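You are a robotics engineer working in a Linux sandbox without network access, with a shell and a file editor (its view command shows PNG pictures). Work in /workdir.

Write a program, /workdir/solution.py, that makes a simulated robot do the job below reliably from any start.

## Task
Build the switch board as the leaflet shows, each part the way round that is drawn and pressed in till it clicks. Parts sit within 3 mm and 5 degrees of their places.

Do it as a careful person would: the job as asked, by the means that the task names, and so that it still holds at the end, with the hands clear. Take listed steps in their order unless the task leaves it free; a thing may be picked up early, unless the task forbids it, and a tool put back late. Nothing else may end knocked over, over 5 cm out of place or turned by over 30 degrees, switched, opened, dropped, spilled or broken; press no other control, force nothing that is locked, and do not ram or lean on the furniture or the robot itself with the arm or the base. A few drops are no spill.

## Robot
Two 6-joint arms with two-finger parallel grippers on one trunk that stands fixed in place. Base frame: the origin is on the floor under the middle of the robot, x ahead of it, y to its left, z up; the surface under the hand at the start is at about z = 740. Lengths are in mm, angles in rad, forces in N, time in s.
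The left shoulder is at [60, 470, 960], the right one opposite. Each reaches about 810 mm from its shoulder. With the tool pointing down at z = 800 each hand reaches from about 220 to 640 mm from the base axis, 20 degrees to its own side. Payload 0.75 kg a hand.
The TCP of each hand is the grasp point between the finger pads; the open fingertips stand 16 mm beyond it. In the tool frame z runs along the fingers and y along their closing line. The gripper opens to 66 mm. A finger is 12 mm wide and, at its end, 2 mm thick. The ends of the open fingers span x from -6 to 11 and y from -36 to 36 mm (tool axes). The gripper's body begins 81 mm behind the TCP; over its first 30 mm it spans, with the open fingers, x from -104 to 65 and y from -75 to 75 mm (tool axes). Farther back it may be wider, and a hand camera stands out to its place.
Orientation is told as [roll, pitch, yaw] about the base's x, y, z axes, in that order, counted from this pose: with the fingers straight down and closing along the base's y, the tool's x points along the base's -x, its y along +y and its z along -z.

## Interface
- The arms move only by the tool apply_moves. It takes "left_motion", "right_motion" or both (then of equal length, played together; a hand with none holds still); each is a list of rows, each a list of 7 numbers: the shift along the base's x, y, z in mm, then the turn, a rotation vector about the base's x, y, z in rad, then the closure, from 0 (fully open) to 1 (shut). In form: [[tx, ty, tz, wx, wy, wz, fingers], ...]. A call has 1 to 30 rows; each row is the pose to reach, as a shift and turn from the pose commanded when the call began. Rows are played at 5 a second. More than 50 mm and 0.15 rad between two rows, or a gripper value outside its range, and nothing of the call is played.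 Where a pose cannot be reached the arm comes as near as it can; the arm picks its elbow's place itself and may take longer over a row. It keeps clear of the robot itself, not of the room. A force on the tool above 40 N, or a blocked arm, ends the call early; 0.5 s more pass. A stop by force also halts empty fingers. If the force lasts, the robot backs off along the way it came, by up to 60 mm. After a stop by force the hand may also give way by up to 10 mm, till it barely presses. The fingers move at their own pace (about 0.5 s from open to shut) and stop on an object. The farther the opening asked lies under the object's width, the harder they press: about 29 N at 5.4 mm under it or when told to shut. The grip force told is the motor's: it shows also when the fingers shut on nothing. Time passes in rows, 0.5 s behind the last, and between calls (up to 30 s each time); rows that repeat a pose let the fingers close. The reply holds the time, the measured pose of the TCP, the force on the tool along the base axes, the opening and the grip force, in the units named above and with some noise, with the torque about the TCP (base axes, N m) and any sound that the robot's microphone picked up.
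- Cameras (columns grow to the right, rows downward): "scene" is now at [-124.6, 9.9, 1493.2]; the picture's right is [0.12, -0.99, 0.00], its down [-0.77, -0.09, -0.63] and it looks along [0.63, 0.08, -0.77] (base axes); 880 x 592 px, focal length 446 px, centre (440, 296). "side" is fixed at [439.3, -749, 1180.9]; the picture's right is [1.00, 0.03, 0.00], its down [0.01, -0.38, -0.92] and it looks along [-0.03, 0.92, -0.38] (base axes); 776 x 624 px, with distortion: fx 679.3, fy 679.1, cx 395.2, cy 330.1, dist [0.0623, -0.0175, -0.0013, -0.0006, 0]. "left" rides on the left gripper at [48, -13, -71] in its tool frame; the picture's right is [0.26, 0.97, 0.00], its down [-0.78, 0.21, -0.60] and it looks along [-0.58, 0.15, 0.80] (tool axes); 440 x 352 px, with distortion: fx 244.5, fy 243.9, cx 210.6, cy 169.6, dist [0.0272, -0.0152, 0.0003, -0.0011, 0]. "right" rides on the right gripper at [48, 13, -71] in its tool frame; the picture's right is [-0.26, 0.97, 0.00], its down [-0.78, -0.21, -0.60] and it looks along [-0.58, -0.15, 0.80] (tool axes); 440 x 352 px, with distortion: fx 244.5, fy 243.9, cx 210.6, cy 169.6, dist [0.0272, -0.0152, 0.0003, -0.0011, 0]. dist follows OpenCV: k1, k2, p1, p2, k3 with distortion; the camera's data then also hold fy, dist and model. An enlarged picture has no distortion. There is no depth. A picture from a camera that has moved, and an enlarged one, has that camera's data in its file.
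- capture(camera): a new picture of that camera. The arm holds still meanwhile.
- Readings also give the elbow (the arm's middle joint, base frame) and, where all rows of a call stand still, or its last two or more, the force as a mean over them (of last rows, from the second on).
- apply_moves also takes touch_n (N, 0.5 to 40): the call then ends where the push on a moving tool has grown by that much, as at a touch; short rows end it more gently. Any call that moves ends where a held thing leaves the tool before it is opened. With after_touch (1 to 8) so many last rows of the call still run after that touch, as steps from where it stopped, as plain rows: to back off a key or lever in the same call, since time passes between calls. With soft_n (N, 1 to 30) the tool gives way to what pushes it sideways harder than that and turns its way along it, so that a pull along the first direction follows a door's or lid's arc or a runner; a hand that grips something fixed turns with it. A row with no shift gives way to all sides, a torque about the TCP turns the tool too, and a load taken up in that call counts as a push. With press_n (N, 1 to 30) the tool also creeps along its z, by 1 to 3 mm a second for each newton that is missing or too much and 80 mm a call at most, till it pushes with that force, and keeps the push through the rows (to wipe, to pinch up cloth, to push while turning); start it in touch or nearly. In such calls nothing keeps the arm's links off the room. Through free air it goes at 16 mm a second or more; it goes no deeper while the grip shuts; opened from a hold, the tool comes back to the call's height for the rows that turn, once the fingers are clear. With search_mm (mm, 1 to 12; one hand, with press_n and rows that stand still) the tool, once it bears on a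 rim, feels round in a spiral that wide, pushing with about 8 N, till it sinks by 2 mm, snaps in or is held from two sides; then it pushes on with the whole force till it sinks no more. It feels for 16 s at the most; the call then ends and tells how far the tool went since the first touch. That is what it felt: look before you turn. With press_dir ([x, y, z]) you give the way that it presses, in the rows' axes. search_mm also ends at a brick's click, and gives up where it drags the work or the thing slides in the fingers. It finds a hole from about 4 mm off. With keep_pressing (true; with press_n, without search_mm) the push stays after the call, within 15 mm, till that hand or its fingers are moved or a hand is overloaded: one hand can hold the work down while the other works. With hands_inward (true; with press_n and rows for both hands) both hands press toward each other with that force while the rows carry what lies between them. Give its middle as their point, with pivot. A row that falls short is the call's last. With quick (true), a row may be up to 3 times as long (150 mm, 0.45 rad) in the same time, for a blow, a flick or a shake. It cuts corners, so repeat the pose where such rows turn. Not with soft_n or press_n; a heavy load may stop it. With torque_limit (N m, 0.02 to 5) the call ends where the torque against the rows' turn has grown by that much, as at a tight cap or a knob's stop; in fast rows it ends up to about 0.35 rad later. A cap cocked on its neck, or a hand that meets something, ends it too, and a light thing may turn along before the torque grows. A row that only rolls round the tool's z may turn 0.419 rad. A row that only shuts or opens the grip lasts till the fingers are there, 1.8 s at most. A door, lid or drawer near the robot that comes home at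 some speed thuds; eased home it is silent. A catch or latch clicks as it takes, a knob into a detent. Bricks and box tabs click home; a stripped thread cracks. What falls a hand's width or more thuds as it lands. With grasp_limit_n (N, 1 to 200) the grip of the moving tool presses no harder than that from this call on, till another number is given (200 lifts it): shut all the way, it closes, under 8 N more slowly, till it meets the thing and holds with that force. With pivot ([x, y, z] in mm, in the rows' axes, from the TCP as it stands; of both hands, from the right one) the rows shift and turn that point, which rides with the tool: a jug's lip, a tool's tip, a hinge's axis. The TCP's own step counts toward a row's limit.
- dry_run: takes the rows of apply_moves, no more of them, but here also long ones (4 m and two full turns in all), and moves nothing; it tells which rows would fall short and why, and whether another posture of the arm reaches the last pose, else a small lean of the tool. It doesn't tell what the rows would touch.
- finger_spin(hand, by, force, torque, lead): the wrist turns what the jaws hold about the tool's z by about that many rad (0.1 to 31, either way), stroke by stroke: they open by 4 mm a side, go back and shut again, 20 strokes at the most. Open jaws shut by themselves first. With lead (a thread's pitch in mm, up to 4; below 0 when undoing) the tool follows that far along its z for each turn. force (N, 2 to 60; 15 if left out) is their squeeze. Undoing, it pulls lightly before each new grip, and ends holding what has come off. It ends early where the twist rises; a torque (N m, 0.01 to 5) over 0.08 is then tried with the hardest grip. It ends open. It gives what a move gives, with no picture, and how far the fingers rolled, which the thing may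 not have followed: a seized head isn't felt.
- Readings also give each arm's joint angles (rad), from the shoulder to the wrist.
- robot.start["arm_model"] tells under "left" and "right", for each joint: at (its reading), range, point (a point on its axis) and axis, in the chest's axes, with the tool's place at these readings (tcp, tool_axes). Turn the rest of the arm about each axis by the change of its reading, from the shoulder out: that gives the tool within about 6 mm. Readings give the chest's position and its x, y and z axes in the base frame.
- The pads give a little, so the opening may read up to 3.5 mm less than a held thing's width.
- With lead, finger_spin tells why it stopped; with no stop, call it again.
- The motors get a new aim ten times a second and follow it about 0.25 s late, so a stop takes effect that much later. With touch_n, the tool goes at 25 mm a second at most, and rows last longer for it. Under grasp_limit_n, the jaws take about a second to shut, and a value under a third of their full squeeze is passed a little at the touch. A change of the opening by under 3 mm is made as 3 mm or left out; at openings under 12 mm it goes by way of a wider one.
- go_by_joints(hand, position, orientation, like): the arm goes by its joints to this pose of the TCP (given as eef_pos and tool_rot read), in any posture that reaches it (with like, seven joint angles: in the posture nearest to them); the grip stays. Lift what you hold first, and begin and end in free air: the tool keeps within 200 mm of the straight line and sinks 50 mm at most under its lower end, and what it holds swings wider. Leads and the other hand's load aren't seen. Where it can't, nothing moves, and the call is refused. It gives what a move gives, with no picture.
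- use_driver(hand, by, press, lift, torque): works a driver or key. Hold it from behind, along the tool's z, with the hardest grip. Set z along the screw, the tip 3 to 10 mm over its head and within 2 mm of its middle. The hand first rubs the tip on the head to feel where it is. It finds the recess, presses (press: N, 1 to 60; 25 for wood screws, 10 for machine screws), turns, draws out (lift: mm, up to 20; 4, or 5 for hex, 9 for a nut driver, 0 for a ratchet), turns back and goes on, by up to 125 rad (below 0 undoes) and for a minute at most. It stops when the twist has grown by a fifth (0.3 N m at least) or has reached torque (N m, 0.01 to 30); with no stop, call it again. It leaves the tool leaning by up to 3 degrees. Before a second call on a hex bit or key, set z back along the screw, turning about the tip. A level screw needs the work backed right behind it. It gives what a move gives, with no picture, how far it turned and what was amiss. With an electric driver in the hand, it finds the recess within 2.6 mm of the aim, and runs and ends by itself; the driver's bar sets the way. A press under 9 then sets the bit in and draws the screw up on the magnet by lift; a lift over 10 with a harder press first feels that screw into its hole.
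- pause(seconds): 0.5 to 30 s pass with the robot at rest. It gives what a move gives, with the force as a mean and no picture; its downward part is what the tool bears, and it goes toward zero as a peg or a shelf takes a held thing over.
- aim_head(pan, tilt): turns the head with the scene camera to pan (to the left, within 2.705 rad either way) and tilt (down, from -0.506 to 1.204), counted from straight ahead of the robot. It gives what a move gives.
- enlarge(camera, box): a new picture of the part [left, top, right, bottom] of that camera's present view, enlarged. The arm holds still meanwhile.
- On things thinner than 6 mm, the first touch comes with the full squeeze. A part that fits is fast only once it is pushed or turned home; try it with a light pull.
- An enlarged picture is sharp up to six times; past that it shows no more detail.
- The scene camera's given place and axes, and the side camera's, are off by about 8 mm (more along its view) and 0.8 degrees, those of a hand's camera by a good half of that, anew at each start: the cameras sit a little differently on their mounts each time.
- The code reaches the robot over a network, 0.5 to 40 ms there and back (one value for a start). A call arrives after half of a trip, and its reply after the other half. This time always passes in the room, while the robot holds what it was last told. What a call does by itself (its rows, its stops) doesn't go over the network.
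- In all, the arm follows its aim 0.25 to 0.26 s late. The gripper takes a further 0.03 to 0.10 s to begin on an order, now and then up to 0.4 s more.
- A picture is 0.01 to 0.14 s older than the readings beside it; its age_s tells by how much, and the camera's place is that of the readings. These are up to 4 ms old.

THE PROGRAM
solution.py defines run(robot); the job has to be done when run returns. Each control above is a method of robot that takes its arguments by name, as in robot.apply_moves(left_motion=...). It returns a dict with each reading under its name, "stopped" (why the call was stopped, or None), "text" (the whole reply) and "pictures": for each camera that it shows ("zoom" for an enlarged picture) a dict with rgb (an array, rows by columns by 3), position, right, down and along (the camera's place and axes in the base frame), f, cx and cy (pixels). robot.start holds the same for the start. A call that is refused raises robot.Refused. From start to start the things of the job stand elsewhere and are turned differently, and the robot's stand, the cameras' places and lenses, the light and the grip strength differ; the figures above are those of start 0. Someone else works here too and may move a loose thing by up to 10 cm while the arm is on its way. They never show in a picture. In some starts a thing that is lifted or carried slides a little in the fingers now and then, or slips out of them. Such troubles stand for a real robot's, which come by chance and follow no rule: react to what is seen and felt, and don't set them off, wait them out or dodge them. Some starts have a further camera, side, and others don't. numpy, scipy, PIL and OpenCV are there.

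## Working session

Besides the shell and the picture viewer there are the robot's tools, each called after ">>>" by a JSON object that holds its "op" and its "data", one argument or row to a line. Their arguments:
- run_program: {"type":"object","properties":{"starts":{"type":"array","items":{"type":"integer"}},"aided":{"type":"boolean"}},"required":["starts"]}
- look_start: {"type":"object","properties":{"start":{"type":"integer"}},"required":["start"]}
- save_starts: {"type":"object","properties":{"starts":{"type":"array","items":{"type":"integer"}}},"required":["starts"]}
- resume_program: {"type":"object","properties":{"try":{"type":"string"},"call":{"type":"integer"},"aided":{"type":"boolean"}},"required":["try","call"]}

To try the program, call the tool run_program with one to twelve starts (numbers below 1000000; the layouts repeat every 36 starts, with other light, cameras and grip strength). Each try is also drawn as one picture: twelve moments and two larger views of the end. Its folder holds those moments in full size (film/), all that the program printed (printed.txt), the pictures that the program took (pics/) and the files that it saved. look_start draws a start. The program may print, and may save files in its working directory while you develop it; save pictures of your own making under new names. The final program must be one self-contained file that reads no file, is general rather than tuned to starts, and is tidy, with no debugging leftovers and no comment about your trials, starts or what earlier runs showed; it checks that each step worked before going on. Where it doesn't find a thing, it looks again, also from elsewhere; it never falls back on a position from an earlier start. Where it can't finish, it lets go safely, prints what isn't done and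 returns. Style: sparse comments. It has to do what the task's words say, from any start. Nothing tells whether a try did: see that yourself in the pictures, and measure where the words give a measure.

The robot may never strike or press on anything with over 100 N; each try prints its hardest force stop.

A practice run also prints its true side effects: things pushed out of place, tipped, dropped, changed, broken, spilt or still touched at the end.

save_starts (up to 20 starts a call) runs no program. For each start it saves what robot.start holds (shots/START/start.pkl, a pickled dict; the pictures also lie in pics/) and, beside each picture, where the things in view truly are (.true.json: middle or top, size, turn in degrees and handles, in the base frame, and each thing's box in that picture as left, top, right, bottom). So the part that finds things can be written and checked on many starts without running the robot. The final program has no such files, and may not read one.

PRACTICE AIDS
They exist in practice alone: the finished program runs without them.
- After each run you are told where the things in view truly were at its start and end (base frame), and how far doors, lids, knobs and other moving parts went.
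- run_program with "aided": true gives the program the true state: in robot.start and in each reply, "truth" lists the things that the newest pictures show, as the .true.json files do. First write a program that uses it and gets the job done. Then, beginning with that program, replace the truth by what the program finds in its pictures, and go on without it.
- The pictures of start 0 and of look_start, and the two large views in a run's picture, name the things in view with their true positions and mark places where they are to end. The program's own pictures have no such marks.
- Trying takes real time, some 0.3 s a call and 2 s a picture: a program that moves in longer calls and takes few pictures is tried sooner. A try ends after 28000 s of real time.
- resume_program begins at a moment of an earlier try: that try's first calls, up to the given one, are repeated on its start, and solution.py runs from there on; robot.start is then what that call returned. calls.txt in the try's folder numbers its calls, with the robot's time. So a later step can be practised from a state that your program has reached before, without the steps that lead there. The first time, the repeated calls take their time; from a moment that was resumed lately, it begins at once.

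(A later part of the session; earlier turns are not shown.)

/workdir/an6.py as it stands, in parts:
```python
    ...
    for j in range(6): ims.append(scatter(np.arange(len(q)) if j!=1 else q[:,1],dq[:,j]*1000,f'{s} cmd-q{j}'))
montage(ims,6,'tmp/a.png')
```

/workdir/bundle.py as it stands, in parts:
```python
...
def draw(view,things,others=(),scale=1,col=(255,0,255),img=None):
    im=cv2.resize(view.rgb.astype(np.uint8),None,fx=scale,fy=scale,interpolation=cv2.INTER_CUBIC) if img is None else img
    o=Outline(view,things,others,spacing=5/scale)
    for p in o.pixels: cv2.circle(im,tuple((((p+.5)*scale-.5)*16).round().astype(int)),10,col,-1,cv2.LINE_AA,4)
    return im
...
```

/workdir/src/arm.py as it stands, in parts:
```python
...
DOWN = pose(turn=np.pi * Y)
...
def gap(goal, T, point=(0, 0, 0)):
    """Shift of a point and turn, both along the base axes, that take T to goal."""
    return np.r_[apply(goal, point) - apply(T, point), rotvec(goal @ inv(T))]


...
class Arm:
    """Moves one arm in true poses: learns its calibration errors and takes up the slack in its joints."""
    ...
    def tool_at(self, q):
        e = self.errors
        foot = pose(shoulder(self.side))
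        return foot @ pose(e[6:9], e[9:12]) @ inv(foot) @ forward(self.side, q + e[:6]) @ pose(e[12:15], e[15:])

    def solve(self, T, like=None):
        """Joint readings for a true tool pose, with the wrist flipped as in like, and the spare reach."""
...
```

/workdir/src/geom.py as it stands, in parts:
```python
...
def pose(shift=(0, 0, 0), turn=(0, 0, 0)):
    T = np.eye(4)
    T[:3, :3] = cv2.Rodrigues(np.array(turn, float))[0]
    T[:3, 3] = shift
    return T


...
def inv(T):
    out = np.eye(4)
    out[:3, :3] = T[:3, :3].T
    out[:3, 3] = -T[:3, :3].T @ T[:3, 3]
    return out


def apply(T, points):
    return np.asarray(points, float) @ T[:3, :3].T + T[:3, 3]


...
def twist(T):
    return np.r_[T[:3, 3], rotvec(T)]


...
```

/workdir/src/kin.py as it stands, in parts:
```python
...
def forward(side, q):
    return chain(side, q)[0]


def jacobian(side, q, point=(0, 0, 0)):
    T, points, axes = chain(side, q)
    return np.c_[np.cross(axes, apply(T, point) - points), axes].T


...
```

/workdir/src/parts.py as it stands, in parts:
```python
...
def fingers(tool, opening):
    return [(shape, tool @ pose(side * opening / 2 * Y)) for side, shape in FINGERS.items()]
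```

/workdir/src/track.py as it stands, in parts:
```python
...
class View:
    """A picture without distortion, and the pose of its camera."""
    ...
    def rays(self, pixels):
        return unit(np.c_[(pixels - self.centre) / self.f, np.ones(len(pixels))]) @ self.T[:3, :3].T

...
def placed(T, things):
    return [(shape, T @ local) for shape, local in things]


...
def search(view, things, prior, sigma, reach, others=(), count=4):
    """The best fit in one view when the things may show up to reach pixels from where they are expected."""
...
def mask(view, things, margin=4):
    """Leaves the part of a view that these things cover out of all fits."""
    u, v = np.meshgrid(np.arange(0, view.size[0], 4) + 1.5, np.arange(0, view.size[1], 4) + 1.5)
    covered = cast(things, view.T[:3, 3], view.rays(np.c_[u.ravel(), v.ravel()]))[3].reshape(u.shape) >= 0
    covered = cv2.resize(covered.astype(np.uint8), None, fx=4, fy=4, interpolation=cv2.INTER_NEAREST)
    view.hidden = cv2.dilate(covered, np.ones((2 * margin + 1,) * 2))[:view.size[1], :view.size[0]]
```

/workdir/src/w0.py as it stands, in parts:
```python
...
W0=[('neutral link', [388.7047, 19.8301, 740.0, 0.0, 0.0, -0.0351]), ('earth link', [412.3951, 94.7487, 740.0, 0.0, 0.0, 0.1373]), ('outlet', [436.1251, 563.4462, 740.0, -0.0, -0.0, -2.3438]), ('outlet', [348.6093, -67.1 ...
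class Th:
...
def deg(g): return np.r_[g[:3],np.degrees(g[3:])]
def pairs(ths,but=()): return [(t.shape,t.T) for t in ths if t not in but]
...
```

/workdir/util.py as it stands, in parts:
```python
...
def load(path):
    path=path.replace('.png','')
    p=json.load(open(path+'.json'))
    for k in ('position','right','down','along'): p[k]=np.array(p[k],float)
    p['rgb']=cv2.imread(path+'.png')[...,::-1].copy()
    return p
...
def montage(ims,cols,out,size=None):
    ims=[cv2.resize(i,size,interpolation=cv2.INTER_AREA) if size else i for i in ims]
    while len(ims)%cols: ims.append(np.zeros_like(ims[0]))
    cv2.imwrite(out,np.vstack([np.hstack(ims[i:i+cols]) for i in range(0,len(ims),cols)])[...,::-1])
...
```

```bash
cd /workdir; head -32 runs/009_start0/printed.txt; echo; head -100 runs/009_start36/printed.txt
```

```text
cal True
locate left 0.44 [-1.4 -5.2 -0. ]
locate left 0.55 [-0.4  0.  -0.1]
locate left 0.51 [-0.  -0.4  1.3]
locate left 0.57 [-0.6 -0.2 -1. ]
TEST switch 0 0 200
locate left 0.54 [-0.2 -0.4  0.3]
 fit switch 0.88 [-0.1  0.2  0.2  0.4 -0.1  0.4]
 at grip [ 0.1 -0.5 -0.8  0.1 -0.2 -0.1] q [ 43.7  28.6 107.2   0.2  46.1  -9. ]
 opening 20.5 28.8
  inhand t 21.1 open 20.5 0.71 [-0.1  0.5  0.3  0.4 -0.3  0.4]
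  inhand t 29.7 open 20.5 0.72 [-0.1  0.6  0.4  0.6 -0.2  0.4]
  inhand t 38.3 open 20.5 0.72 [-0.1  0.6  0.4  0.5 -0.2  0.4]
TEST switch 50 0 200
locate left 0.47 [ 0.6 -0.2  0.7]
 fit switch 0.77 [-0.4 -0.5 -0.1  0.1 -0.1  0.1]
 at grip [ 0.  -0.3  0.4  0.1 -0.1 -0.3] q [ 38.8  27.1 145.7 -12.  -41.   -0.7]
 opening 20.7 28.3
  inhand t 52.5 open 20.7 0.7 [ 0.9  0.7  0.8 -0.3  0.1  0.1]
  inhand t 61.0 open 20.7 0.69 [ 0.8  0.7  0.8 -0.4  0.2  0.2]
  inhand t 69.7 open 20.5 0.59 [ 1.   0.7  0.8  0.1  0.1 -0.4]
TEST switch 50 20 200
locate left 0.49 [-0.7 -0.2  0.2]
 fit switch 0.67 [-0.4  0.1  0.3 -0.7 -0.2 -0.9]
 at grip [ 1.3 -0.   0.5 -0.3 -0.1  0.2] q [ 25.4  28.2 140.5 -54.  -40.9  10.1]
 opening 20.8 28.8
  inhand t 84.6 open 20.8 0.66 [ 3.6 -5.1  0.6  1.2 -0.4 -6.4]
  inhand t 93.2 open 20.8 0.68 [ 3.7 -5.1  0.5  1.3 -0.3 -6.7]
  inhand t 101.8 open 20.8 0.69 [ 3.6 -5.9  0.5  1.1 -0.  -8.9]
TEST switch 50 20 8
locate left 0.44 [ 0.4  0.1 -1.4]
 fit switch 0.75 [ 0.6 -0.6  0.7 -0.5 -0.3 -3.3]

cal True
locate left 0.53 [-1.2 -4.9 -0.5]
locate left 0.62 [-0.4  0.2  0.4]
locate left 0.59 [-1.4 -0.4  0.2]
locate left 0.66 [ 4.7 -0.8 -0.2]
PART earth link
locate left 0.47 [2.9 0.3 5.4]
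 fit earth link 0.36 [-0.3 -0.4 -1.9 -0.3  0.3 -0.9]
 at grip [ 0.4  0.1 -0.1 -0.3 -0.1  0.5] q [ 54.7  42.2  88.9 -33.   44.1  82.8]
 opening 48.8 32.7
locate left 0.37 [-2.1  0.9  3.5]
  inhand t 26.9 open 48.8 0.45 [-0.5  0.5  5.  -1.4 -1.2 -2.1]
  inhand t 32.5 open 48.8 0.4 [-1.1  0.3  5.3 -2.3 -1.1 -3.8]
 board 0.37 [ 2.9 -1.4  0.3  0.5  0.8  0.3]
  down 8.8 [-1.6  0.6 12.1 -0.3 -0.1  0.1] [-18.   16.5   5.4] []
  down 5.800000000000001 [ 1.1 -1.6 12.3 -0.2 -0.4  0. ] [-17.4  17.2   7.8] []
  down 2.8000000000000007 [ 3.1 -2.1 11.9 -0.4 -0.9  0.1] [-4.   2.2 10.8] []
  inhand t 35.1 open 48.8 0.37 [-0.7  0.2  5.4 -2.3 -2.  -3.7]
[]
 fit earth link 0.18 [ 0.4  2.1 -6.   0.4 -2.9 -0.3]
 rests [ 3.8 -0.3  5.9  0.  -4.6 -0.1]
  press 4 [-3.4  1.1 -5.4  0.5  0.6  0. ] [ 2.5 -2.   3. ] []
  press 7 [-3.5  1.3 -6.8  0.4  0.6 -0.1] [-1.1  0.8 11.8] []
  press 10 [-3.5  1.4 -6.9  0.2  0.7 -0.1] [ 4.7 -5.3 15.1] []
  press 13 [-3.5  1.5 -6.8  0.3  0.6  0.2] [ 2.4 -2.6 16.4] []
  press 16 [-3.6  1.7 -6.7  0.2  0.6  0.3] [ 15.4 -13.5  18.9] []
  press 19 [-3.7  1.8 -6.8  0.3  0.5  0.2] [ 20.2 -15.8  19.7] []
  press 22 [-4.1  1.9 -6.7  0.3  0.5  0. ] [ 21.2 -16.7  19.7] []
  press 25 [-4.8  2.3 -7.1  0.3  0.6 -0. ] [ 6.  -7.5 22.7] []
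  press 28 [-6.   3.4 -6.9  0.7  1.  -0.1] [-5.4  2.7 23.5] []
 fit earth link 0.31 [-1.1  0.2 -8.  -3.  -5.3 -1.6]
 pressed [ 3.3 -0.  -2.2 -2.9 -9.9 -1.8]
PART neutral link
locate left 0.5 [-0.8  0.   2.2]
 fit neutral link 0.55 [ 0.4 -0.1 -1.1 -0.   0.2 -0.4]
 at grip [ 0.2 -0.3  1.8  0.   0.2  0.3] q [ 57.5  50.5  69.6 -15.1  54.7  61.2]
 opening 48.8 32.7
locate left 0.31 [0.5 1.4 2.7]
  inhand t 64.3 open 48.8 0.43 [ 0.4  0.9  4.5 -0.4 -0.2 -0.3]
  inhand t 66.8 open 48.8 0.42 [ 0.5  0.8  4.6 -0.9 -0.5 -1. ]
 board 0.29 [ 2.6 -1.7  0.2  0.4  0.4  0.3]
  down 8.8 [-1.  -0.2  7.9  0.1  0.1 -0.3] [-16.5  11.1   2.9] []
  down 5.800000000000001 [ 0.1 -0.8  8.  -0.  -0.  -0.3] [-14.4   6.8   7.2] []
  down 2.8000000000000007 [ 0.4 -1.2  6.5 -0.  -0.1 -0.6] [ 4.5 -4.4 12.2] []
  inhand t 69.2 open 48.8 0.43 [ 4.5  2.3  2.2  5.4 -3.5  5.5]
[]
 fit neutral link 0.42 [-2.2  1.3 -1.5 -0.7  0.5 -2.3]
 rests [ 2.2  1.8  2.6  5.6 -2.5  3.7]
  press 4 [ 0.2 -0.9  1.6 -0.1 -0.2  0.2] [-18.7  10.8   7.6] []
  press 7 [-0.4 -0.3  1.6  0.1 -0.   0.1] [-9.9  3.7 10.1] []
  press 10 [-0.5 -0.4  1.5 -0.2  0.2  0. ] [-6.3  2.8 15.3] []
  press 13 [-0.  -0.6  0.4 -0.2 -0.1 -0.2] [11.2 -7.9 17.4] ['heard: snap']
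 fit neutral link 0.47 [-1.4 -0.2  2.  -0.8  1.3 -2.1]
 pressed [ 0.7  1.3  4.5  4.8 -1.2  1.6]
PART frame
locate left 0.77 [-9.1  4.2  0.4]
 fit frame 0.77 [-0.3  2.5 -1.2 -0.1  0.1 -0. ]
 at grip [-22.2   0.3 -73.2   1.    7.5  -0. ] q [  7.6  69.2  14.3   2.9 106.    0.8]
 opening 0.0 24.2
locate left 0.57 [-3.2  0.8  0.6]
  inhand t 98.6 open 0.0 0.14 [-1.   1.2 -1.5 -3.1 -7.   0.5]
  inhand t 104.6 open 0.0 0.05 [ -5.1   2.9   5.8   6.2 -12.1  -4.2]
 board 0.3 [ 3.2 -0.6  0.1 -0.2 -0.3  0. ]
  down 9.0 [-28.6  12.5 -19.9   1.7   3.2   0.4] [-4.8  1.2  1.6] []
  down 6.0 [-25.2  10.4  -3.7   0.6   1.8  -0.4] [-4.3  0.3 -1.2] []
  down 3.0 [-39.8  18.6 -45.4   2.8   6.    0.2] [17.7 -8.1 -4.8] []
  down 0.0 [-26.2  12.1 -14.4   1.    2.5  -0.2] [-3.8  1.1 -2.1] []
  inhand t 108.5 open 0.0 0.12 [  3.3   3.2  -1.8   4.6 -13.   -4.2]
[]
 fit frame 0.07 [ 6.2  0.2 -4.6 -3.   4.1 -0.5]
 rests [-13.2  12.  -26.7  -3.6   5.4  -0.3]
  press 4 [-2.7  1.5 -4.1  0.2  0.5  0.1] [-0.7  1.2  3. ] []
  press 7 [ -4.9   2.9 -13.3   0.6   1.1   0. ] [ 4.5 -2.2  4.7] []
  press 10 [ -8.2   4.7 -27.3   0.9   1.7   0. ] [ 4.4 -2.5  3.9] []
  press 13 [ -6.9   4.  -29.9   0.7   1.2   0. ] [ 5.3 -2.6 20.4] []
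  press 16 [ -6.6   3.9 -30.    0.7   1.    0.1] [ 3.9 -2.6 23.1] []
  press 19 [ -6.5   3.9 -30.    0.6   0.9  -0.3] [ 6.8 -4.2 25.7] []
  press 22 [ -6.4   4.  -30.    0.6   0.9   0.1] [-2.8  2.5 27.1] []
  press 25 [ -6.6   4.1 -29.8   0.6   0.9   0.1] [ 9.3 -6.  29.3] []
  press 28 [ -6.5   4.  -29.8   0.5   0.8  -0.1] [13.9 -8.6 32.2] []
 fit frame 0.06 [-0.1 -2.9 -6.8  3.7 -0.1  0.5]
 pressed [-13.9   8.6 -33.3   0.1   5.3  -0. ]
PART regulator
locate left 0.77 [1.5 1.1 2.6]
 fit regulator 0.85 [-0.7 -0.1 -1.   0.   0.1 -0.3]
 at grip [-0.6 -0.5  0.2 -0.  -0.1 -0.1] q [  6.6  16.7 130.6   0.4  35.2  21.1]
 opening 42.9 33.6
locate left 0.14 [-0.8  1.5  0.4]
  inhand t 145.4 open 42.9 0.69 [ 1.1  1.   2.2 -0.5 -0.4  0. ]
  inhand t 150.9 open 42.9 0.71 [ 1.1  1.1  2.2 -0.3 -0.5  0.1]
 board 0.15 [-0.5  0.9 -1.6 -0.2 -0.1 -0.2]
  down 19.8 [ 0.1 -1.1 21.2 -0.3 -0.3  0.1] [ 4.2 -3.6  4.5] []
  down 16.8 [ 0.3 -0.1 18.8 -0.1 -0.3  0.1] [ 7.1 -3.7  5.2] []
  down 13.8 [ 0.5 -0.2 16.6 -0.3 -0.4  0.1] [ 8.8 -2.5  5.3] []
  down 10.8 [ 0.8 -0.3 13.9 -0.3 -0.4  0.1] [ 8.1 -2.4  4.9] []
  inhand t 154.1 open 42.9 0.65 [ 1.   1.2  2.2 -0.3  0.3  0.2]
[]
 fit regulator 0.75 [ 6.3 -0.5 -8.   0.3 -4.3 -0.7]
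 rests [ 6.6 -0.8  5.7  0.  -3.9 -0.5]
  press 4 [ 0.4 -1.3 -1.  -0.4  0.   0.2] [ 12.5 -10.6  11.6] []
```

View /workdir/runs/009_start36/film.png

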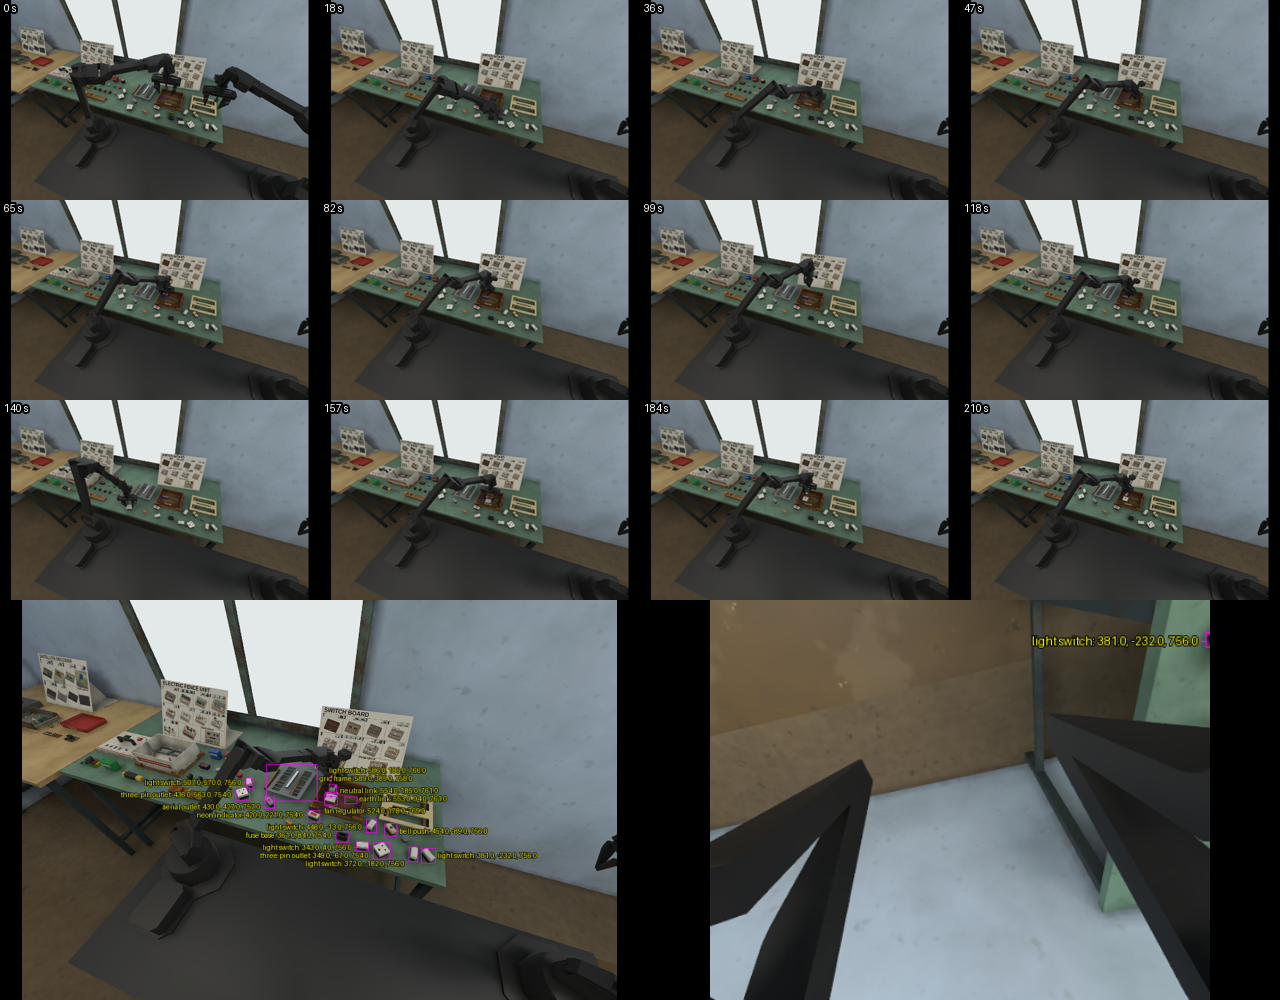

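```bash
cd /workdir
cat > an11.py <<'E'
from bundle import *
from w0 import *
log=pickle.load(open('runs/009_start36/log.pkl','rb'))
world=[Th(*w) for w in W0]
P=[l for l in log if 'pic' in l]
ims=[]
for i in (1,2,3,4,5,6,8,9,10,11,14,17):
    l=P[i]; v=View(l['pic'],l['T']); mask(v,fingers(l['tool'],l['opening']))
    piv=pose(l['tool'][:3,3]); f=search(v,placed(inv(piv),pairs(world)),piv,np.repeat([10,.08],3),35); C=piv@inv(f.T); v.T=C@v.T
    print(i,l['tag'],round(f.score,2),deg(gap(C@l['tool'],l['tool'])),np.degrees(l['q']),np.sqrt(np.diag(f.cov))[:3]*10)
    ims.append(draw(v,pairs(world)))
montage(ims,4,'tmp/a.png')
E
python3 an11.py
```

```text
1 None 0.53 [-1.2 -4.9 -0.5 -1.4 -2.1  2.2] [40.1 21.7 88.2  0.  70.1 40.1] [1.1 1.5 1.1]
2 None 0.62 [-0.4  0.2  0.4  0.2  0.   0.1] [ 41.8  27.6  85.3  11.1  56.4 -34.7] [1.  1.1 0.9]
3 None 0.59 [-1.4 -0.4  0.2 -0.1  0.4 -0.6] [ 38.4  29.4  85.2 -28.9  53.3  62.7] [2.  1.1 1.8]
4 None 0.66 [ 4.7 -0.8 -0.2  0.5 -0.4 -0.4] [ 30.2  13.5 107.3  -0.8  61.7  62.9] [0.8 1.2 1.4]
5 pick 0.47 [ 2.9  0.3  5.4  0.2 -0.4  0.5] [ 55.   37.7  88.8 -31.7  49.   81.9] [0.6 0.7 0.8]
6 put 0.37 [-2.1  0.9  3.4 -0.5  0.4 -0.1] [ 42.   54.5  55.7 -20.3  55.6  49.3] [0.8 1.1 1.2]
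8 put 0.33 [-1.3  3.2 -2.7  0.  -0.7  0.1] [ 42.6  57.6  52.9 -21.7  57.8  51.8] [1.1 0.9 0.8]
9 put 0.32 [-1.5  3.4 -3.   0.1 -0.7 -0.1] [ 42.8  60.7  46.8 -22.1  62.   52.8] [0.9 0.8 0.8]
10 put 0.3 [-2.2  2.2 -1.4 -0.3  0.3  0. ] [ 42.3  59.8  45.7 -21.5  64.5  51.3] [1.  0.9 0.9]
11 press 0.22 [-1.2 -0.5 -0.2  0.7  0.1  0.5] [36.4 52.5 56.3  0.4 55.6 -3.2] [1.  1.  0.6]
14 put 0.34 [-1.1  2.1 -1.1 -0.3  0.5  0. ] [31.8 46.1 69.4 -8.6 54.2 34.7] [0.7 0.7 0.6]
17 put 0.27 [-2.7  2.8 -1.5 -0.4  0.5 -0.1] [32.3 49.  64.4 -9.5 58.6 35.6] [0.6 0.7 0.6]
```

View /workdir/tmp/a.png

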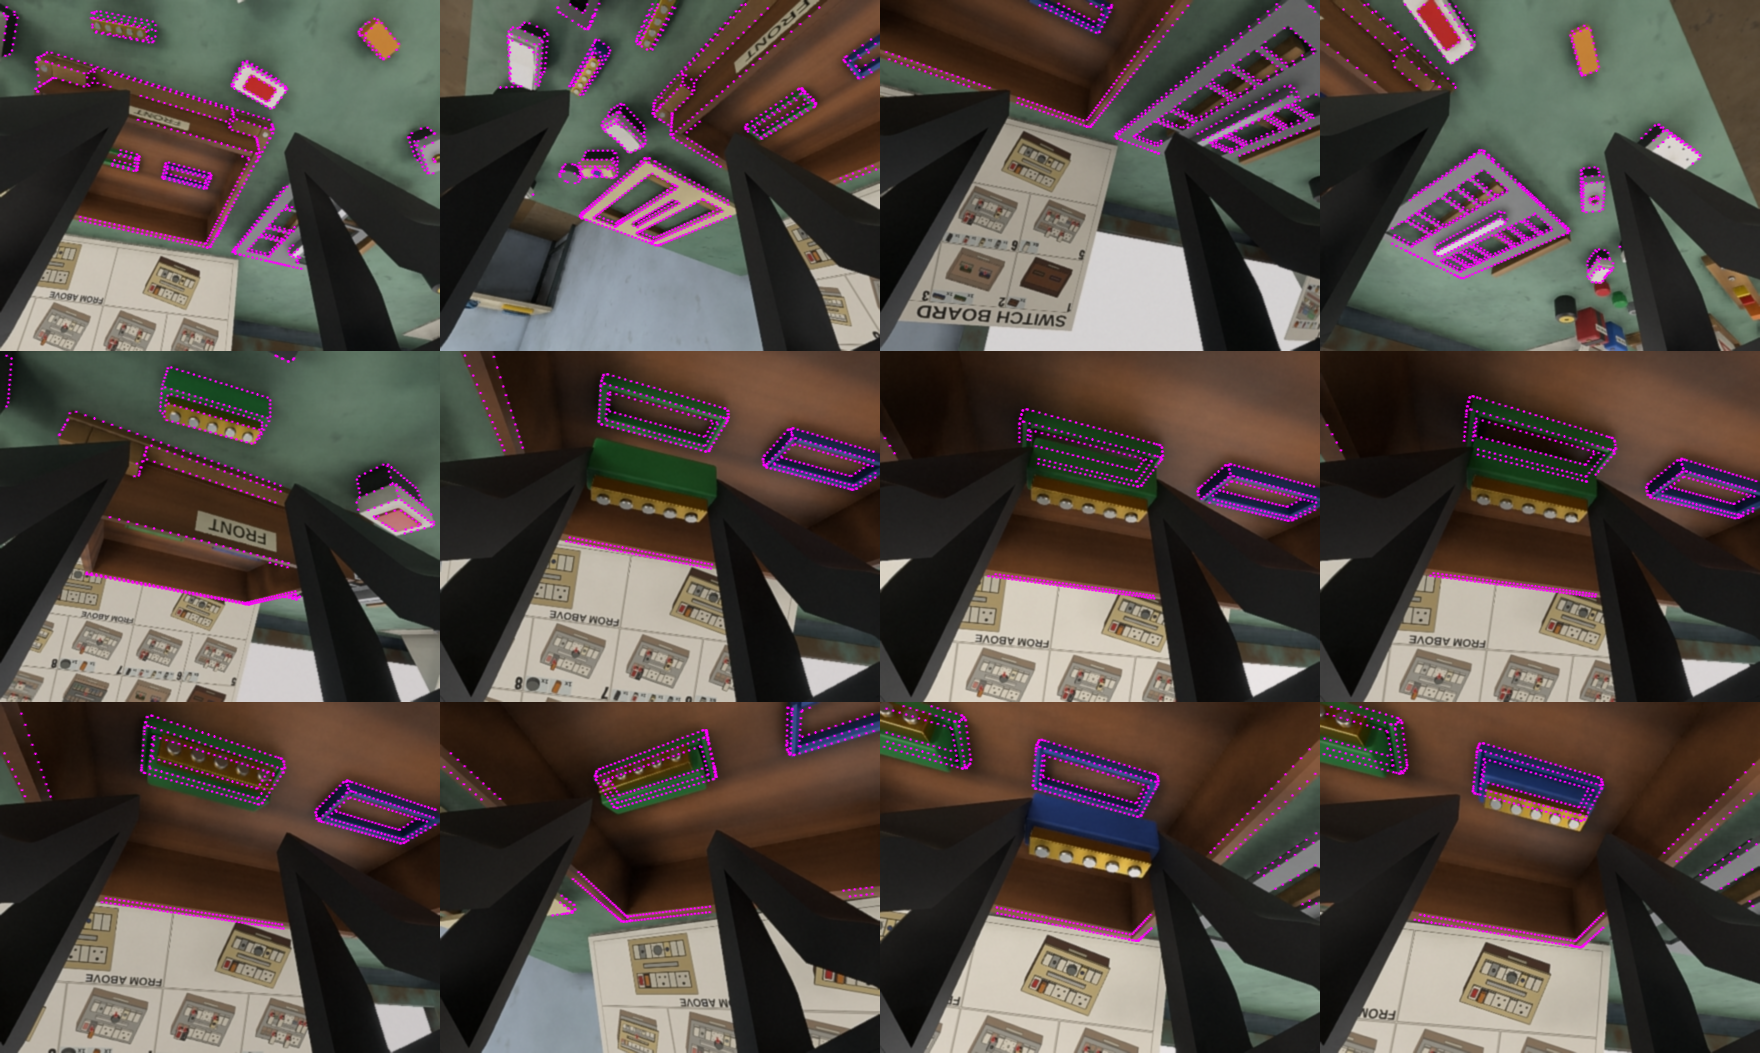

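```bash
cd /workdir && cat > an12.py <<'E'
from bundle import *
from w0 import *
for run in ('009_start36','009_start0'):
  log=pickle.load(open(f'runs/{run}/log.pkl','rb')); n=0
  for a,l in zip(log,log[1:]):
    if 'pic' in l and n<14:
        n+=1; print(l['tag'],l['pic']['age_s'],(l['q']-a['q'])*1000,deg(gap(forward('left',l['q']),forward('left',a['q']))), deg(twist(inv(forward('left',l['q']))@View(l['pic']).told))[:3], (inv(l['tool'])@l['T'])[:3,3])
E
python3 an12.py
```

```text
None 0.125 [-0.2  0.6  0.2 -0.8 -0.  -0.6] [ 0.1  0.2 -0.3  0.1  0.  -0. ] [ 48.  -12.9 -70.5] [ 48.  -12.9 -70.5]
None 0.112 [-0.2  0.4  0.3 -0.2 -0.9 -0.5] [ 0.2  0.  -0.3 -0.  -0.  -0. ] [ 48.  -12.9 -70.5] [ 46.5 -12.3 -72.7]
None 0.115 [-0.1  0.8 -0.6 -0.2  0.9  0.4] [ 0.   0.1 -0.2  0.   0.   0. ] [ 47.9 -12.9 -70.5] [ 46.5 -12.3 -72.7]
None 0.121 [ 0.2 -0.4  0.6 -0.2 -0.1  1. ] [-0.1  0.   0.  -0.  -0.   0. ] [ 48.1 -12.9 -70.5] [ 46.5 -12.3 -72.7]
None 0.127 [ 0.1 -0.3  1.3  1.1 -0.2 -0. ] [-0.5  0.  -0.2 -0.   0.1  0. ] [ 48.  -12.9 -70.5] [ 46.5 -12.3 -72.7]
pick 0.127 [ 0.8  0.8  0.  -0.2 -0.4  0.6] [-0.3 -0.2 -0.4  0.   0.  -0. ] [ 48.1 -13.  -70.5] [ 46.5 -12.3 -72.7]
put 0.139 [ 0.5  0.7  0.8 -1.  -0.8  0.4] [-0.2 -0.  -0.6  0.1  0.  -0. ] [ 48.2 -12.9 -70.5] [ 46.5 -12.3 -72.7]
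put 0.12 [ 0.   0.4 -0.1 -1.9 -1.6  0.1] [ 0.4 -0.1 -0.   0.  -0.1 -0.1] [ 48.1 -12.9 -70.4] [ 46.5 -12.3 -72.7]
put 0.116 [ 0.1 -0.1  0.7  0.4  0.1 -0.4] [-0.2  0.1 -0.2  0.   0.  -0. ] [ 48.  -12.9 -70.5] [ 46.5 -12.3 -72.7]
put 0.127 [ 0.7 -0.3  0.4 -0.2  0.6  0.8] [-0.3 -0.2  0.   0.   0.   0. ] [ 48.1 -12.9 -70.5] [ 46.5 -12.3 -72.7]
put 0.112 [ 0.3  0.  -0.1 -0.2  0.1 -0.4] [-0.1 -0.1  0.   0.  -0.  -0. ] [ 48.  -12.9 -70.5] [ 46.5 -12.3 -72.7]
press 0.11 [-0.6  0.8 -0.5  0.5  0.7 -0.6] [ 0.1  0.3 -0.3  0.   0.1  0. ] [ 47.9 -12.9 -70.5] [ 46.5 -12.3 -72.7]
pick 0.125 [ 0.2  0.1  0.3  0.6  0.1 -0.2] [-0.3  0.  -0.2  0.   0.  -0. ] [ 48.  -12.9 -70.5] [ 46.5 -12.3 -72.7]
put 0.136 [-0.1  0.6  0.5  0.8  0.2  0.1] [-0.3  0.1 -0.5  0.   0.1  0. ] [ 48.  -12.9 -70.5] [ 46.5 -12.3 -72.7]
None 0.034 [ 0.2 -0.  -0.6 -0.2  0.1  0.6] [ 0.1 -0.2  0.2 -0.  -0.   0. ] [ 48.2 -12.6 -70.3] [ 48.2 -12.5 -70.3]
None 0.038 [-0.7  1.1 -0.2 -0.3 -1.1 -0.5] [ 0.4  0.1 -0.4  0.  -0.   0. ] [ 48.1 -12.5 -70.3] [ 45.6 -13.8 -66.5]
None 0.046 [ 0.3 -1.4  0.9 -1.3 -0.   0.5] [-0.1  0.2  0.4  0.  -0.1 -0. ] [ 48.2 -12.6 -70.3] [ 45.6 -13.8 -66.5]
None 0.04 [ 1.2  0.1 -0.4 -0.5  0.8  1. ] [-0.3 -0.4  0.1  0.  -0.  -0. ] [ 48.2 -12.6 -70.3] [ 45.6 -13.8 -66.5]
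None 0.021 [ 0.2 -0.1 -1.4  0.6 -0.2  0.1] [ 0.4 -0.5  0.4 -0.1 -0.1  0. ] [ 48.1 -12.6 -70.3] [ 45.6 -13.8 -66.5]
pick 0.029 [ 0.6 -0.4 -0.  -0.6  0.1  0.4] [-0.1 -0.2  0.2  0.  -0.  -0. ] [ 48.2 -12.6 -70.3] [ 45.6 -13.8 -66.5]
hold 0.031 [ 0.9 -0.6 -0.  -0.6  0.5  0.4] [-0.2 -0.2  0.2  0.  -0.  -0. ] [ 48.2 -12.6 -70.3] [ 45.6 -13.8 -66.5]
hold 0.047 [ 0.1 -4.1 -5.1  0.4  2.9  0.1] [ 1.4 -1.5  2.7 -0.3 -0.2  0. ] [ 48.3 -12.6 -70.3] [ 45.6 -13.8 -66.5]
hold 0.047 [ 0.2 -3.3 -1.   0.4  0.7 -0.2] [ 0.4 -0.6  1.6 -0.2 -0.1 -0. ] [ 48.2 -12.6 -70.3] [ 45.6 -13.8 -66.5]
pick 0.047 [-0.2 -0.   1.6  0.9 -0.6 -1.8] [-0.4  0.4 -0.3  0.1  0.  -0. ] [ 48.3 -12.7 -70.3] [ 45.6 -13.8 -66.5]
hold 0.048 [ 0.4 -0.4  1.4  0.8 -0.6 -1.7] [-0.4  0.2 -0.1  0.  -0.  -0. ] [ 48.3 -12.7 -70.3] [ 45.6 -13.8 -66.5]
hold 0.018 [-0.7 -4.8  5.  -0.7  1.9  0.6] [-1.1  1.2  0.4  0.1  0.1  0. ] [ 48.3 -12.7 -70.3] [ 45.6 -13.8 -66.5]
hold 0.031 [ 0.1 -2.8  0.3 -0.   2.5  0.6] [ 0.   0.1  0.6  0.  -0.   0. ] [ 48.3 -12.7 -70.3] [ 45.6 -13.8 -66.5]
pick 0.047 [-0.3 -0.8  1.7  0.6  0.5 -1.3] [-0.3  0.4 -0.1  0.1 -0.   0. ] [ 48.3 -12.7 -70.3] [ 45.6 -13.8 -66.5]
```

```bash
cd /workdir && cat > an12.py <<'E'
from bundle import *
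from w0 import *
import types
world=[Th(*w) for w in W0]
for run,N in (('009_start36',30),('009_start0',24)):
  log=pickle.load(open(f'runs/{run}/log.pkl','rb')); D=[]
  for prev,l in [(p,l) for p,l in zip(log,log[1:]) if 'pic' in l and 'way' in p][1:N]:
    v=View(l['pic'],l['T']); mask(v,fingers(l['tool'],l['opening']))
    piv=pose(l['tool'][:3,3]); f=search(v,placed(inv(piv),pairs(world)),piv,np.repeat([10,.08],3),35); C=piv@inv(f.T)
    if f.score>.3: D.append((l['q'],C@l['tool'],f.score,prev['way'],l['tag'],l['opening']))
  a=Arm.__new__(Arm); a.side='left'; sig=np.repeat([0.035, 0.035, 10, 0.015, 1, 0.008], 3)
  def res(e):
    a.errors=e; return np.concatenate([gap(T,a.tool_at(q))/np.repeat([.4,.002],3) for q,T,*_ in D]+[e/sig])
  so=least_squares(res,np.zeros(18),loss='soft_l1'); a.errors=so.x; print(np.degrees(so.x[:6]),deg(so.x[6:12]),deg(so.x[12:]))
  for q,T,s,w,tag,o in D: print(f'{tag} {o} {s:.2f}',deg(gap(T,a.tool_at(q))),np.linalg.solve(jacobian('left',q),gap(T,a.tool_at(q)))*1000,w)
E
python3 an12.py
```

```text
[ 0.   0.2 -0.5 -0.4 -2.   2.2] [-10.6  -1.3   2.7   0.3   0.1  -0. ] [-1.   0.7  1.3  0.4 -0.2 -0.1]
None 66.0 0.62 [ 0.5  2.6 -0.7  0.1 -0.4  0.2] [ -2.6  -6.2  13.1  -4.6 -11.2   1. ] [ 1.  1. -1.  1. -1. -1.]
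None 66.0 0.59 [-1.1 -0.  -1.  -0.1  0.4 -0.4] [ -1.8  -1.7   3.8  10.6  -3.3 -13.8] [-1.  1.  1. -1. -1.  1.]
None 66.0 0.66 [ 3.5 -0.2 -1.9  0.4 -0.2 -0.5] [ -0.1  11.8 -10.3  -8.7  -1.7  -3.9] [-1. -1.  1.  1.  1. -1.]
pick 66.0 0.47 [ 1.   0.5  3.  -0.   0.1  0.2] [-2.9 -4.6 -4.3  7.2  7.9 -7. ] [ 1.  1.  1. -1. -1.  1.]
put 48.8 0.37 [-0.6 -1.3  4.9 -0.5  0.5 -0.1] [ -1.8  -7.7  -4.5  17.7   8.6 -14.4] [-1.  1.  1. -1. -1.  1.]
put 48.8 0.33 [ 0.6  0.6 -1.1  0.  -0.7  0.1] [  1.3  -3.   13.1 -14.3 -14.8  13.7] [ 1. -1. -1. -1. -1.  1.]
put 48.8 0.32 [ 0.7  0.5 -1.4  0.1 -0.7 -0.2] [  1.3  -4.4  17.  -14.  -18.7   9.8] [-1.  1.  1. -1. -1.  1.]
put 58.7 0.30 [ 0.  -0.6  0.2 -0.3  0.3 -0. ] [-1.5  1.7 -5.8  8.9  2.9 -6.1] [-1. -1. -1.  1.  1. -1.]
pick 65.7 0.47 [ 0.9  0.1  4.  -0.   0.   0.1] [-1.7 -4.7 -5.7  2.  10.  -2.7] [ 1.  1.  1. -1. -1.  1.]
put 48.8 0.33 [ 1.7 -1.2  3.6  0.1  1.4  0.2] [ -3.5  15.3 -47.2  19.2  53.4 -15.5] [-1.  1.  1. -1. -1.  1.]
put 48.8 0.30 [-1.2 -0.8 -0.5  0.1 -0.   0.1] [ 3.  -0.8  3.9 -3.  -2.1  6.9] [-1.  1.  1. -1. -1.  1.]
press 50.2 0.34 [ 8.9  2.6  7.7 -0.2  9.6 -0.2] [ -40.3  216.2 -447.8   82.8  377.7  -55.5] [-1. -1. -1. -1.  1. -1.]
pick 28.1 0.77 [-2.5 -0.2  1.7  0.1  0.1  0.1] [  1.4 -22.8  39.9  -1.2 -15.4   2.2] [-1. -1.  1. -1. -1. -1.]
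put 0.0 0.41 [-0.3 -0.  -0.3 -0.2 -0.3 -0.1] [  0.2 -21.9  44.3  -0.1 -27.7  -4.3] [ 1. -1.  1.  1. -1.  1.]
put 0.0 0.42 [-1.   0.3 -8.5  0.5  1.  -0. ] [  0.4  45.3 -60.5   1.3  34.    4.8] [-1. -1. -1.  1. -1.  1.]
put 9.9 0.46 [-0.3  0.2 -0.6  0.1 -0.3 -0.2] [  1.3 -23.4  47.4  -7.  -26.  -12.7] [-1. -1. -1.  1.  1.  1.]
press 50.2 0.34 [-1.2 -0.1 -1.3  0.1 -0.1  0.1] [ 2.  -2.   8.6 -2.5 -7.1  5.2] [ 1. -1. -1. -1.  1. -1.]
pick 60.4 0.76 [-0.  -0.7  0.3  0.   0.1  0. ] [ 2.2  0.5 -1.9 -0.   3.3  2.9] [-1.  1.  1. -1. -1.  1.]
pick 38.0 0.58 [ 0.2  1.9  1.7 -0.2 -0.1  0.1] [-5.2 -7.9  6.   6.4 -0.9 -8.8] [ 1.  1.  1.  1. -1. -1.]
put 20.5 0.43 [-3.2 -1.   5.5 -1.2 -0.6 -0.6] [ -0.7 -37.8  56.2  13.  -39.5  -9.4] [-1.  1.  1. -1. -1.  1.]
[ 0.1 -0.3  0.2 -0.4 -2.3  2.5] [-7.  -1.1  0.1 -0.   0.1 -0. ] [ 0.2  0.7  0.6 -0.   0.3 -0.1]
None 66.0 0.55 [-0.5 -0.1 -0.4  0.1 -0.   0.2] [ 1.7 -0.4  1.9 -2.6 -1.9  5.7] [ 1.  1. -1.  1. -1. -1.]
None 66.0 0.51 [-0.   0.1  1.1 -0.2  0.1 -0. ] [-1.4 -2.7 -0.1  4.9  0.2 -4.2] [-1.  1.  1. -1. -1.  1.]
None 66.0 0.57 [ 0.7  0.2 -0.2  0.1  0.  -0. ] [-1.   2.4 -2.6 -1.   1.2 -1.4] [-1. -1.  1.  1.  1. -1.]
pick 38.0 0.54 [-0.1 -0.1  0.   0.1  0.   0. ] [ 0.7  0.4 -0.9 -1.2  1.5  1.6] [ 1.  1.  1.  1. -1. -1.]
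hold 20.5 0.40 [-0.6  0.2  0.7  0.   0.2  0.1] [-0.1 -1.5 -0.2  2.1  4.5 -0.6] [ 1. -1. -1. -1.  1. -1.]
pick 37.6 0.47 [ 0.4  0.1  0.9 -0.1  0.  -0.3] [ -6.   -2.9  -0.9 -19.7   1.6  10. ] [-1.  1.  1.  1. -1. -1.]
hold 20.7 0.40 [-0.2  0.4 -0.2  0.  -0.   0.1] [ 0.8  0.1  1.5  5.2 -0.7 -2.9] [-1. -1.  1. -1.  1.  1.]
pick 43.6 0.48 [ 0.1 -2.3  0.1  0.  -0.3  0.1] [  9.8   1.2  -1.3  18.6   2.8 -10.8] [-1.  1.  1.  1. -1. -1.]
pick 43.8 0.45 [ 0.4 -0.2 -0.5 -0.1  0.1 -0.1] [-1.3  3.3 -2.3 -2.6 -2.1  0.8] [-1.  1.  1.  1. -1. -1.]
pick 44.2 0.47 [ 0.2 -0.1  0.2 -0.1 -0.1 -0.1] [-1.6  1.  -0.9 -2.6 -2.9 -1.2] [-1.  1.  1.  1. -1. -1.]
pick 41.3 0.50 [-1.  -0.2 -0.1  0.   0.   0.1] [ 3.8 -1.2  3.   8.3  0.2 -4.3] [-1.  1.  1.  1. -1. -1.]
pick 66.0 0.45 [ 0.7 -0.1 -0.6 -0.1  0.1 -0.3] [-0.6  5.4 -7.1 -3.8  5.3 -0.2] [-1.  1.  1.  1. -1. -1.]
hold 48.6 0.32 [-0.   0.1 -0.2  0.  -0.   0. ] [-0.1  0.1  0.7  0.3 -0.9 -0.6] [-1. -1.  1. -1.  1.  1.]
pick 65.7 0.58 [ 0.   0.7 -0.1 -0.1 -0.  -0. ] [ -5.5  -0.3   1.4  86.4  -2.1 -89.9] [-1.  1.  1. -1. -1.  1.]
pick 65.9 0.62 [-0.3 -0.4  0.4  0.1 -0.   0. ] [ 4.5 -3.4  0.9  7.1  2.9 -3.2] [-1.  1.  1.  1. -1. -1.]
```

```bash
cd /workdir
python3 - <<'E'
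import pickle,numpy as np
np.set_printoptions(precision=1,suppress=True,linewidth=200)
log=pickle.load(open('runs/009_start36/log.pkl','rb'))
for i,l in enumerate(log):
    if 'text' in l and ('heard' in l['text'] or (l['tag']=='press' and i<50)): print(i,l['tag'],l['tool'][:3,3],l['force'],l['push'],[x for x in l['text'].split('\n') if 'heard' in x])
E
ls runs/009_start0/pics | head -12
```

```text
36 press [558.6  94.4 814.2] [ 3.7 -3.9 -7.4] (0, 0, 0) []
37 press [558.1  93.6 802.9] [0.4 1.1 4.2] (0, 0, 0) []
38 press [557.8  94.7 797.4] [ 6.9 -3.7  3. ] (0, 0, 0) []
39 press [558.  94. 796.] [-18.4  15.2   2. ] (0, 0, 0) []
40 press [554.8  95.4 789.9] [ 2.5 -2.   3. ] (0, 0, -4) []
41 press [554.6  95.7 788.5] [-1.1  0.8 11.8] (0, 0, -7) []
42 press [554.7  95.8 788.5] [ 4.7 -5.3 15.1] (0, 0, -10) []
43 press [554.7  95.9 788.5] [ 2.4 -2.6 16.4] (0, 0, -13) []
44 press [554.5  96.  788.6] [ 15.4 -13.5  18.9] (0, 0, -16) []
45 press [554.4  96.2 788.5] [ 20.2 -15.8  19.7] (0, 0, -19) []
46 press [554.1  96.3 788.6] [ 21.2 -16.7  19.7] (0, 0, -22) []
47 press [553.3  96.7 788.3] [ 6.  -7.5 22.7] (0, 0, -25) []
48 press [552.3  97.7 788.4] [-5.4  2.7 23.5] (0, 0, -28) []
49 press [552.4  97.2 788. ] [ 4.2 -3.7  5.1] (0, 0, 0) []
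77 press [561.5 180.5 790.3] [11.2 -7.9 17.4] (0, 0, -13) ['heard: snap']
000_left.json
000_left.png
000_right.json
000_right.png
000_scene.json
000_scene.png
000_side.json
000_side.png
001_zoom.json
001_zoom.png
004_zoom.json
004_zoom.png
```

View /workdir/runs/009_start0/pics/001_zoom.png

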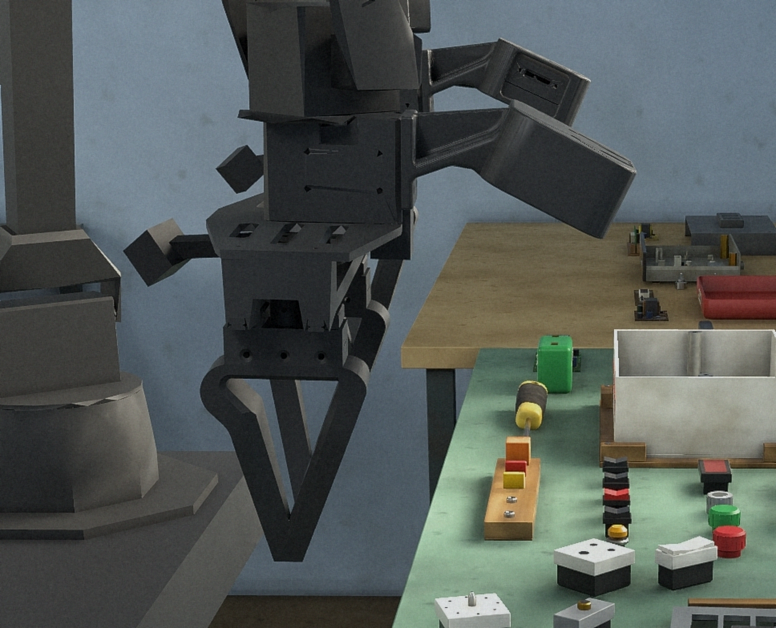

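```bash
cd /workdir && cat > an13.py <<'E'
from bundle import *
from w0 import *
p=load('runs/009_start0/pics/001_zoom'); v=View(p); T=pose((333.9,-117,1003.4),(-.01,.006,0))@DOWN
for n,px,y in (('tipL',(272,561),-150),('tipR',(304,561),-150),('cam low',(147,286),-113),('cam left',(123,248),-113),('cam top',(172,218),-95),('cam right',(190,255),-100),('knuckle L',(201,395),-165),('knuckle R',(368,385),-165),('rail L',(215,252),-192),('rail R',(340,252),-192),('wing low',(602,238),-140),('wing far',(637,172),-140),('wing top',(515,100),-140),('wing in',(482,182),-140),('wing root',(415,178),-130),('motor',(268,122),-140)):
    d=v.rays(np.array([px],float))[0]; P=v.T[:3,3]+d*(y-v.T[1,3])/d[1]; print(n,apply(inv(T),P))
log=pickle.load(open('runs/009_start36/log.pkl','rb'))
P=[l for l in log if 'pic' in l]
montage([cv2.resize(np.clip(P[i]['pic']['rgb'][:230,:440]*1.6,0,255).astype(np.uint8),None,fx=1.5,fy=1.5,interpolation=2) for i in (10,11,17,19,22,23)],2,'tmp/a.png')
E
python3 an13.py
```

```text
tipL [  4.1 -32.8  16.3]
tipR [ -7.2 -32.8  16.1]
cam low [ 49.9   3.3 -72.6]
cam left [ 57.3   3.1 -85.6]
cam top [ 43.4  21.1 -93.8]
cam right [ 36.8  16.2 -81.7]
knuckle L [ 22.  -48.5 -45.4]
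knuckle R [-33.3 -48.5 -49.5]
rail L [  9.  -76.  -95.4]
rail R [-29.2 -76.  -95.8]
wing low [-109.3  -23.9  -94.2]
wing far [-120.2  -24.2 -115.3]
wing top [ -80.4  -24.4 -137.2]
wing in [ -69.7  -24.1 -111.7]
wing root [ -46.8  -14.1 -111.8]
motor [  -0.2  -24.3 -129.8]
```

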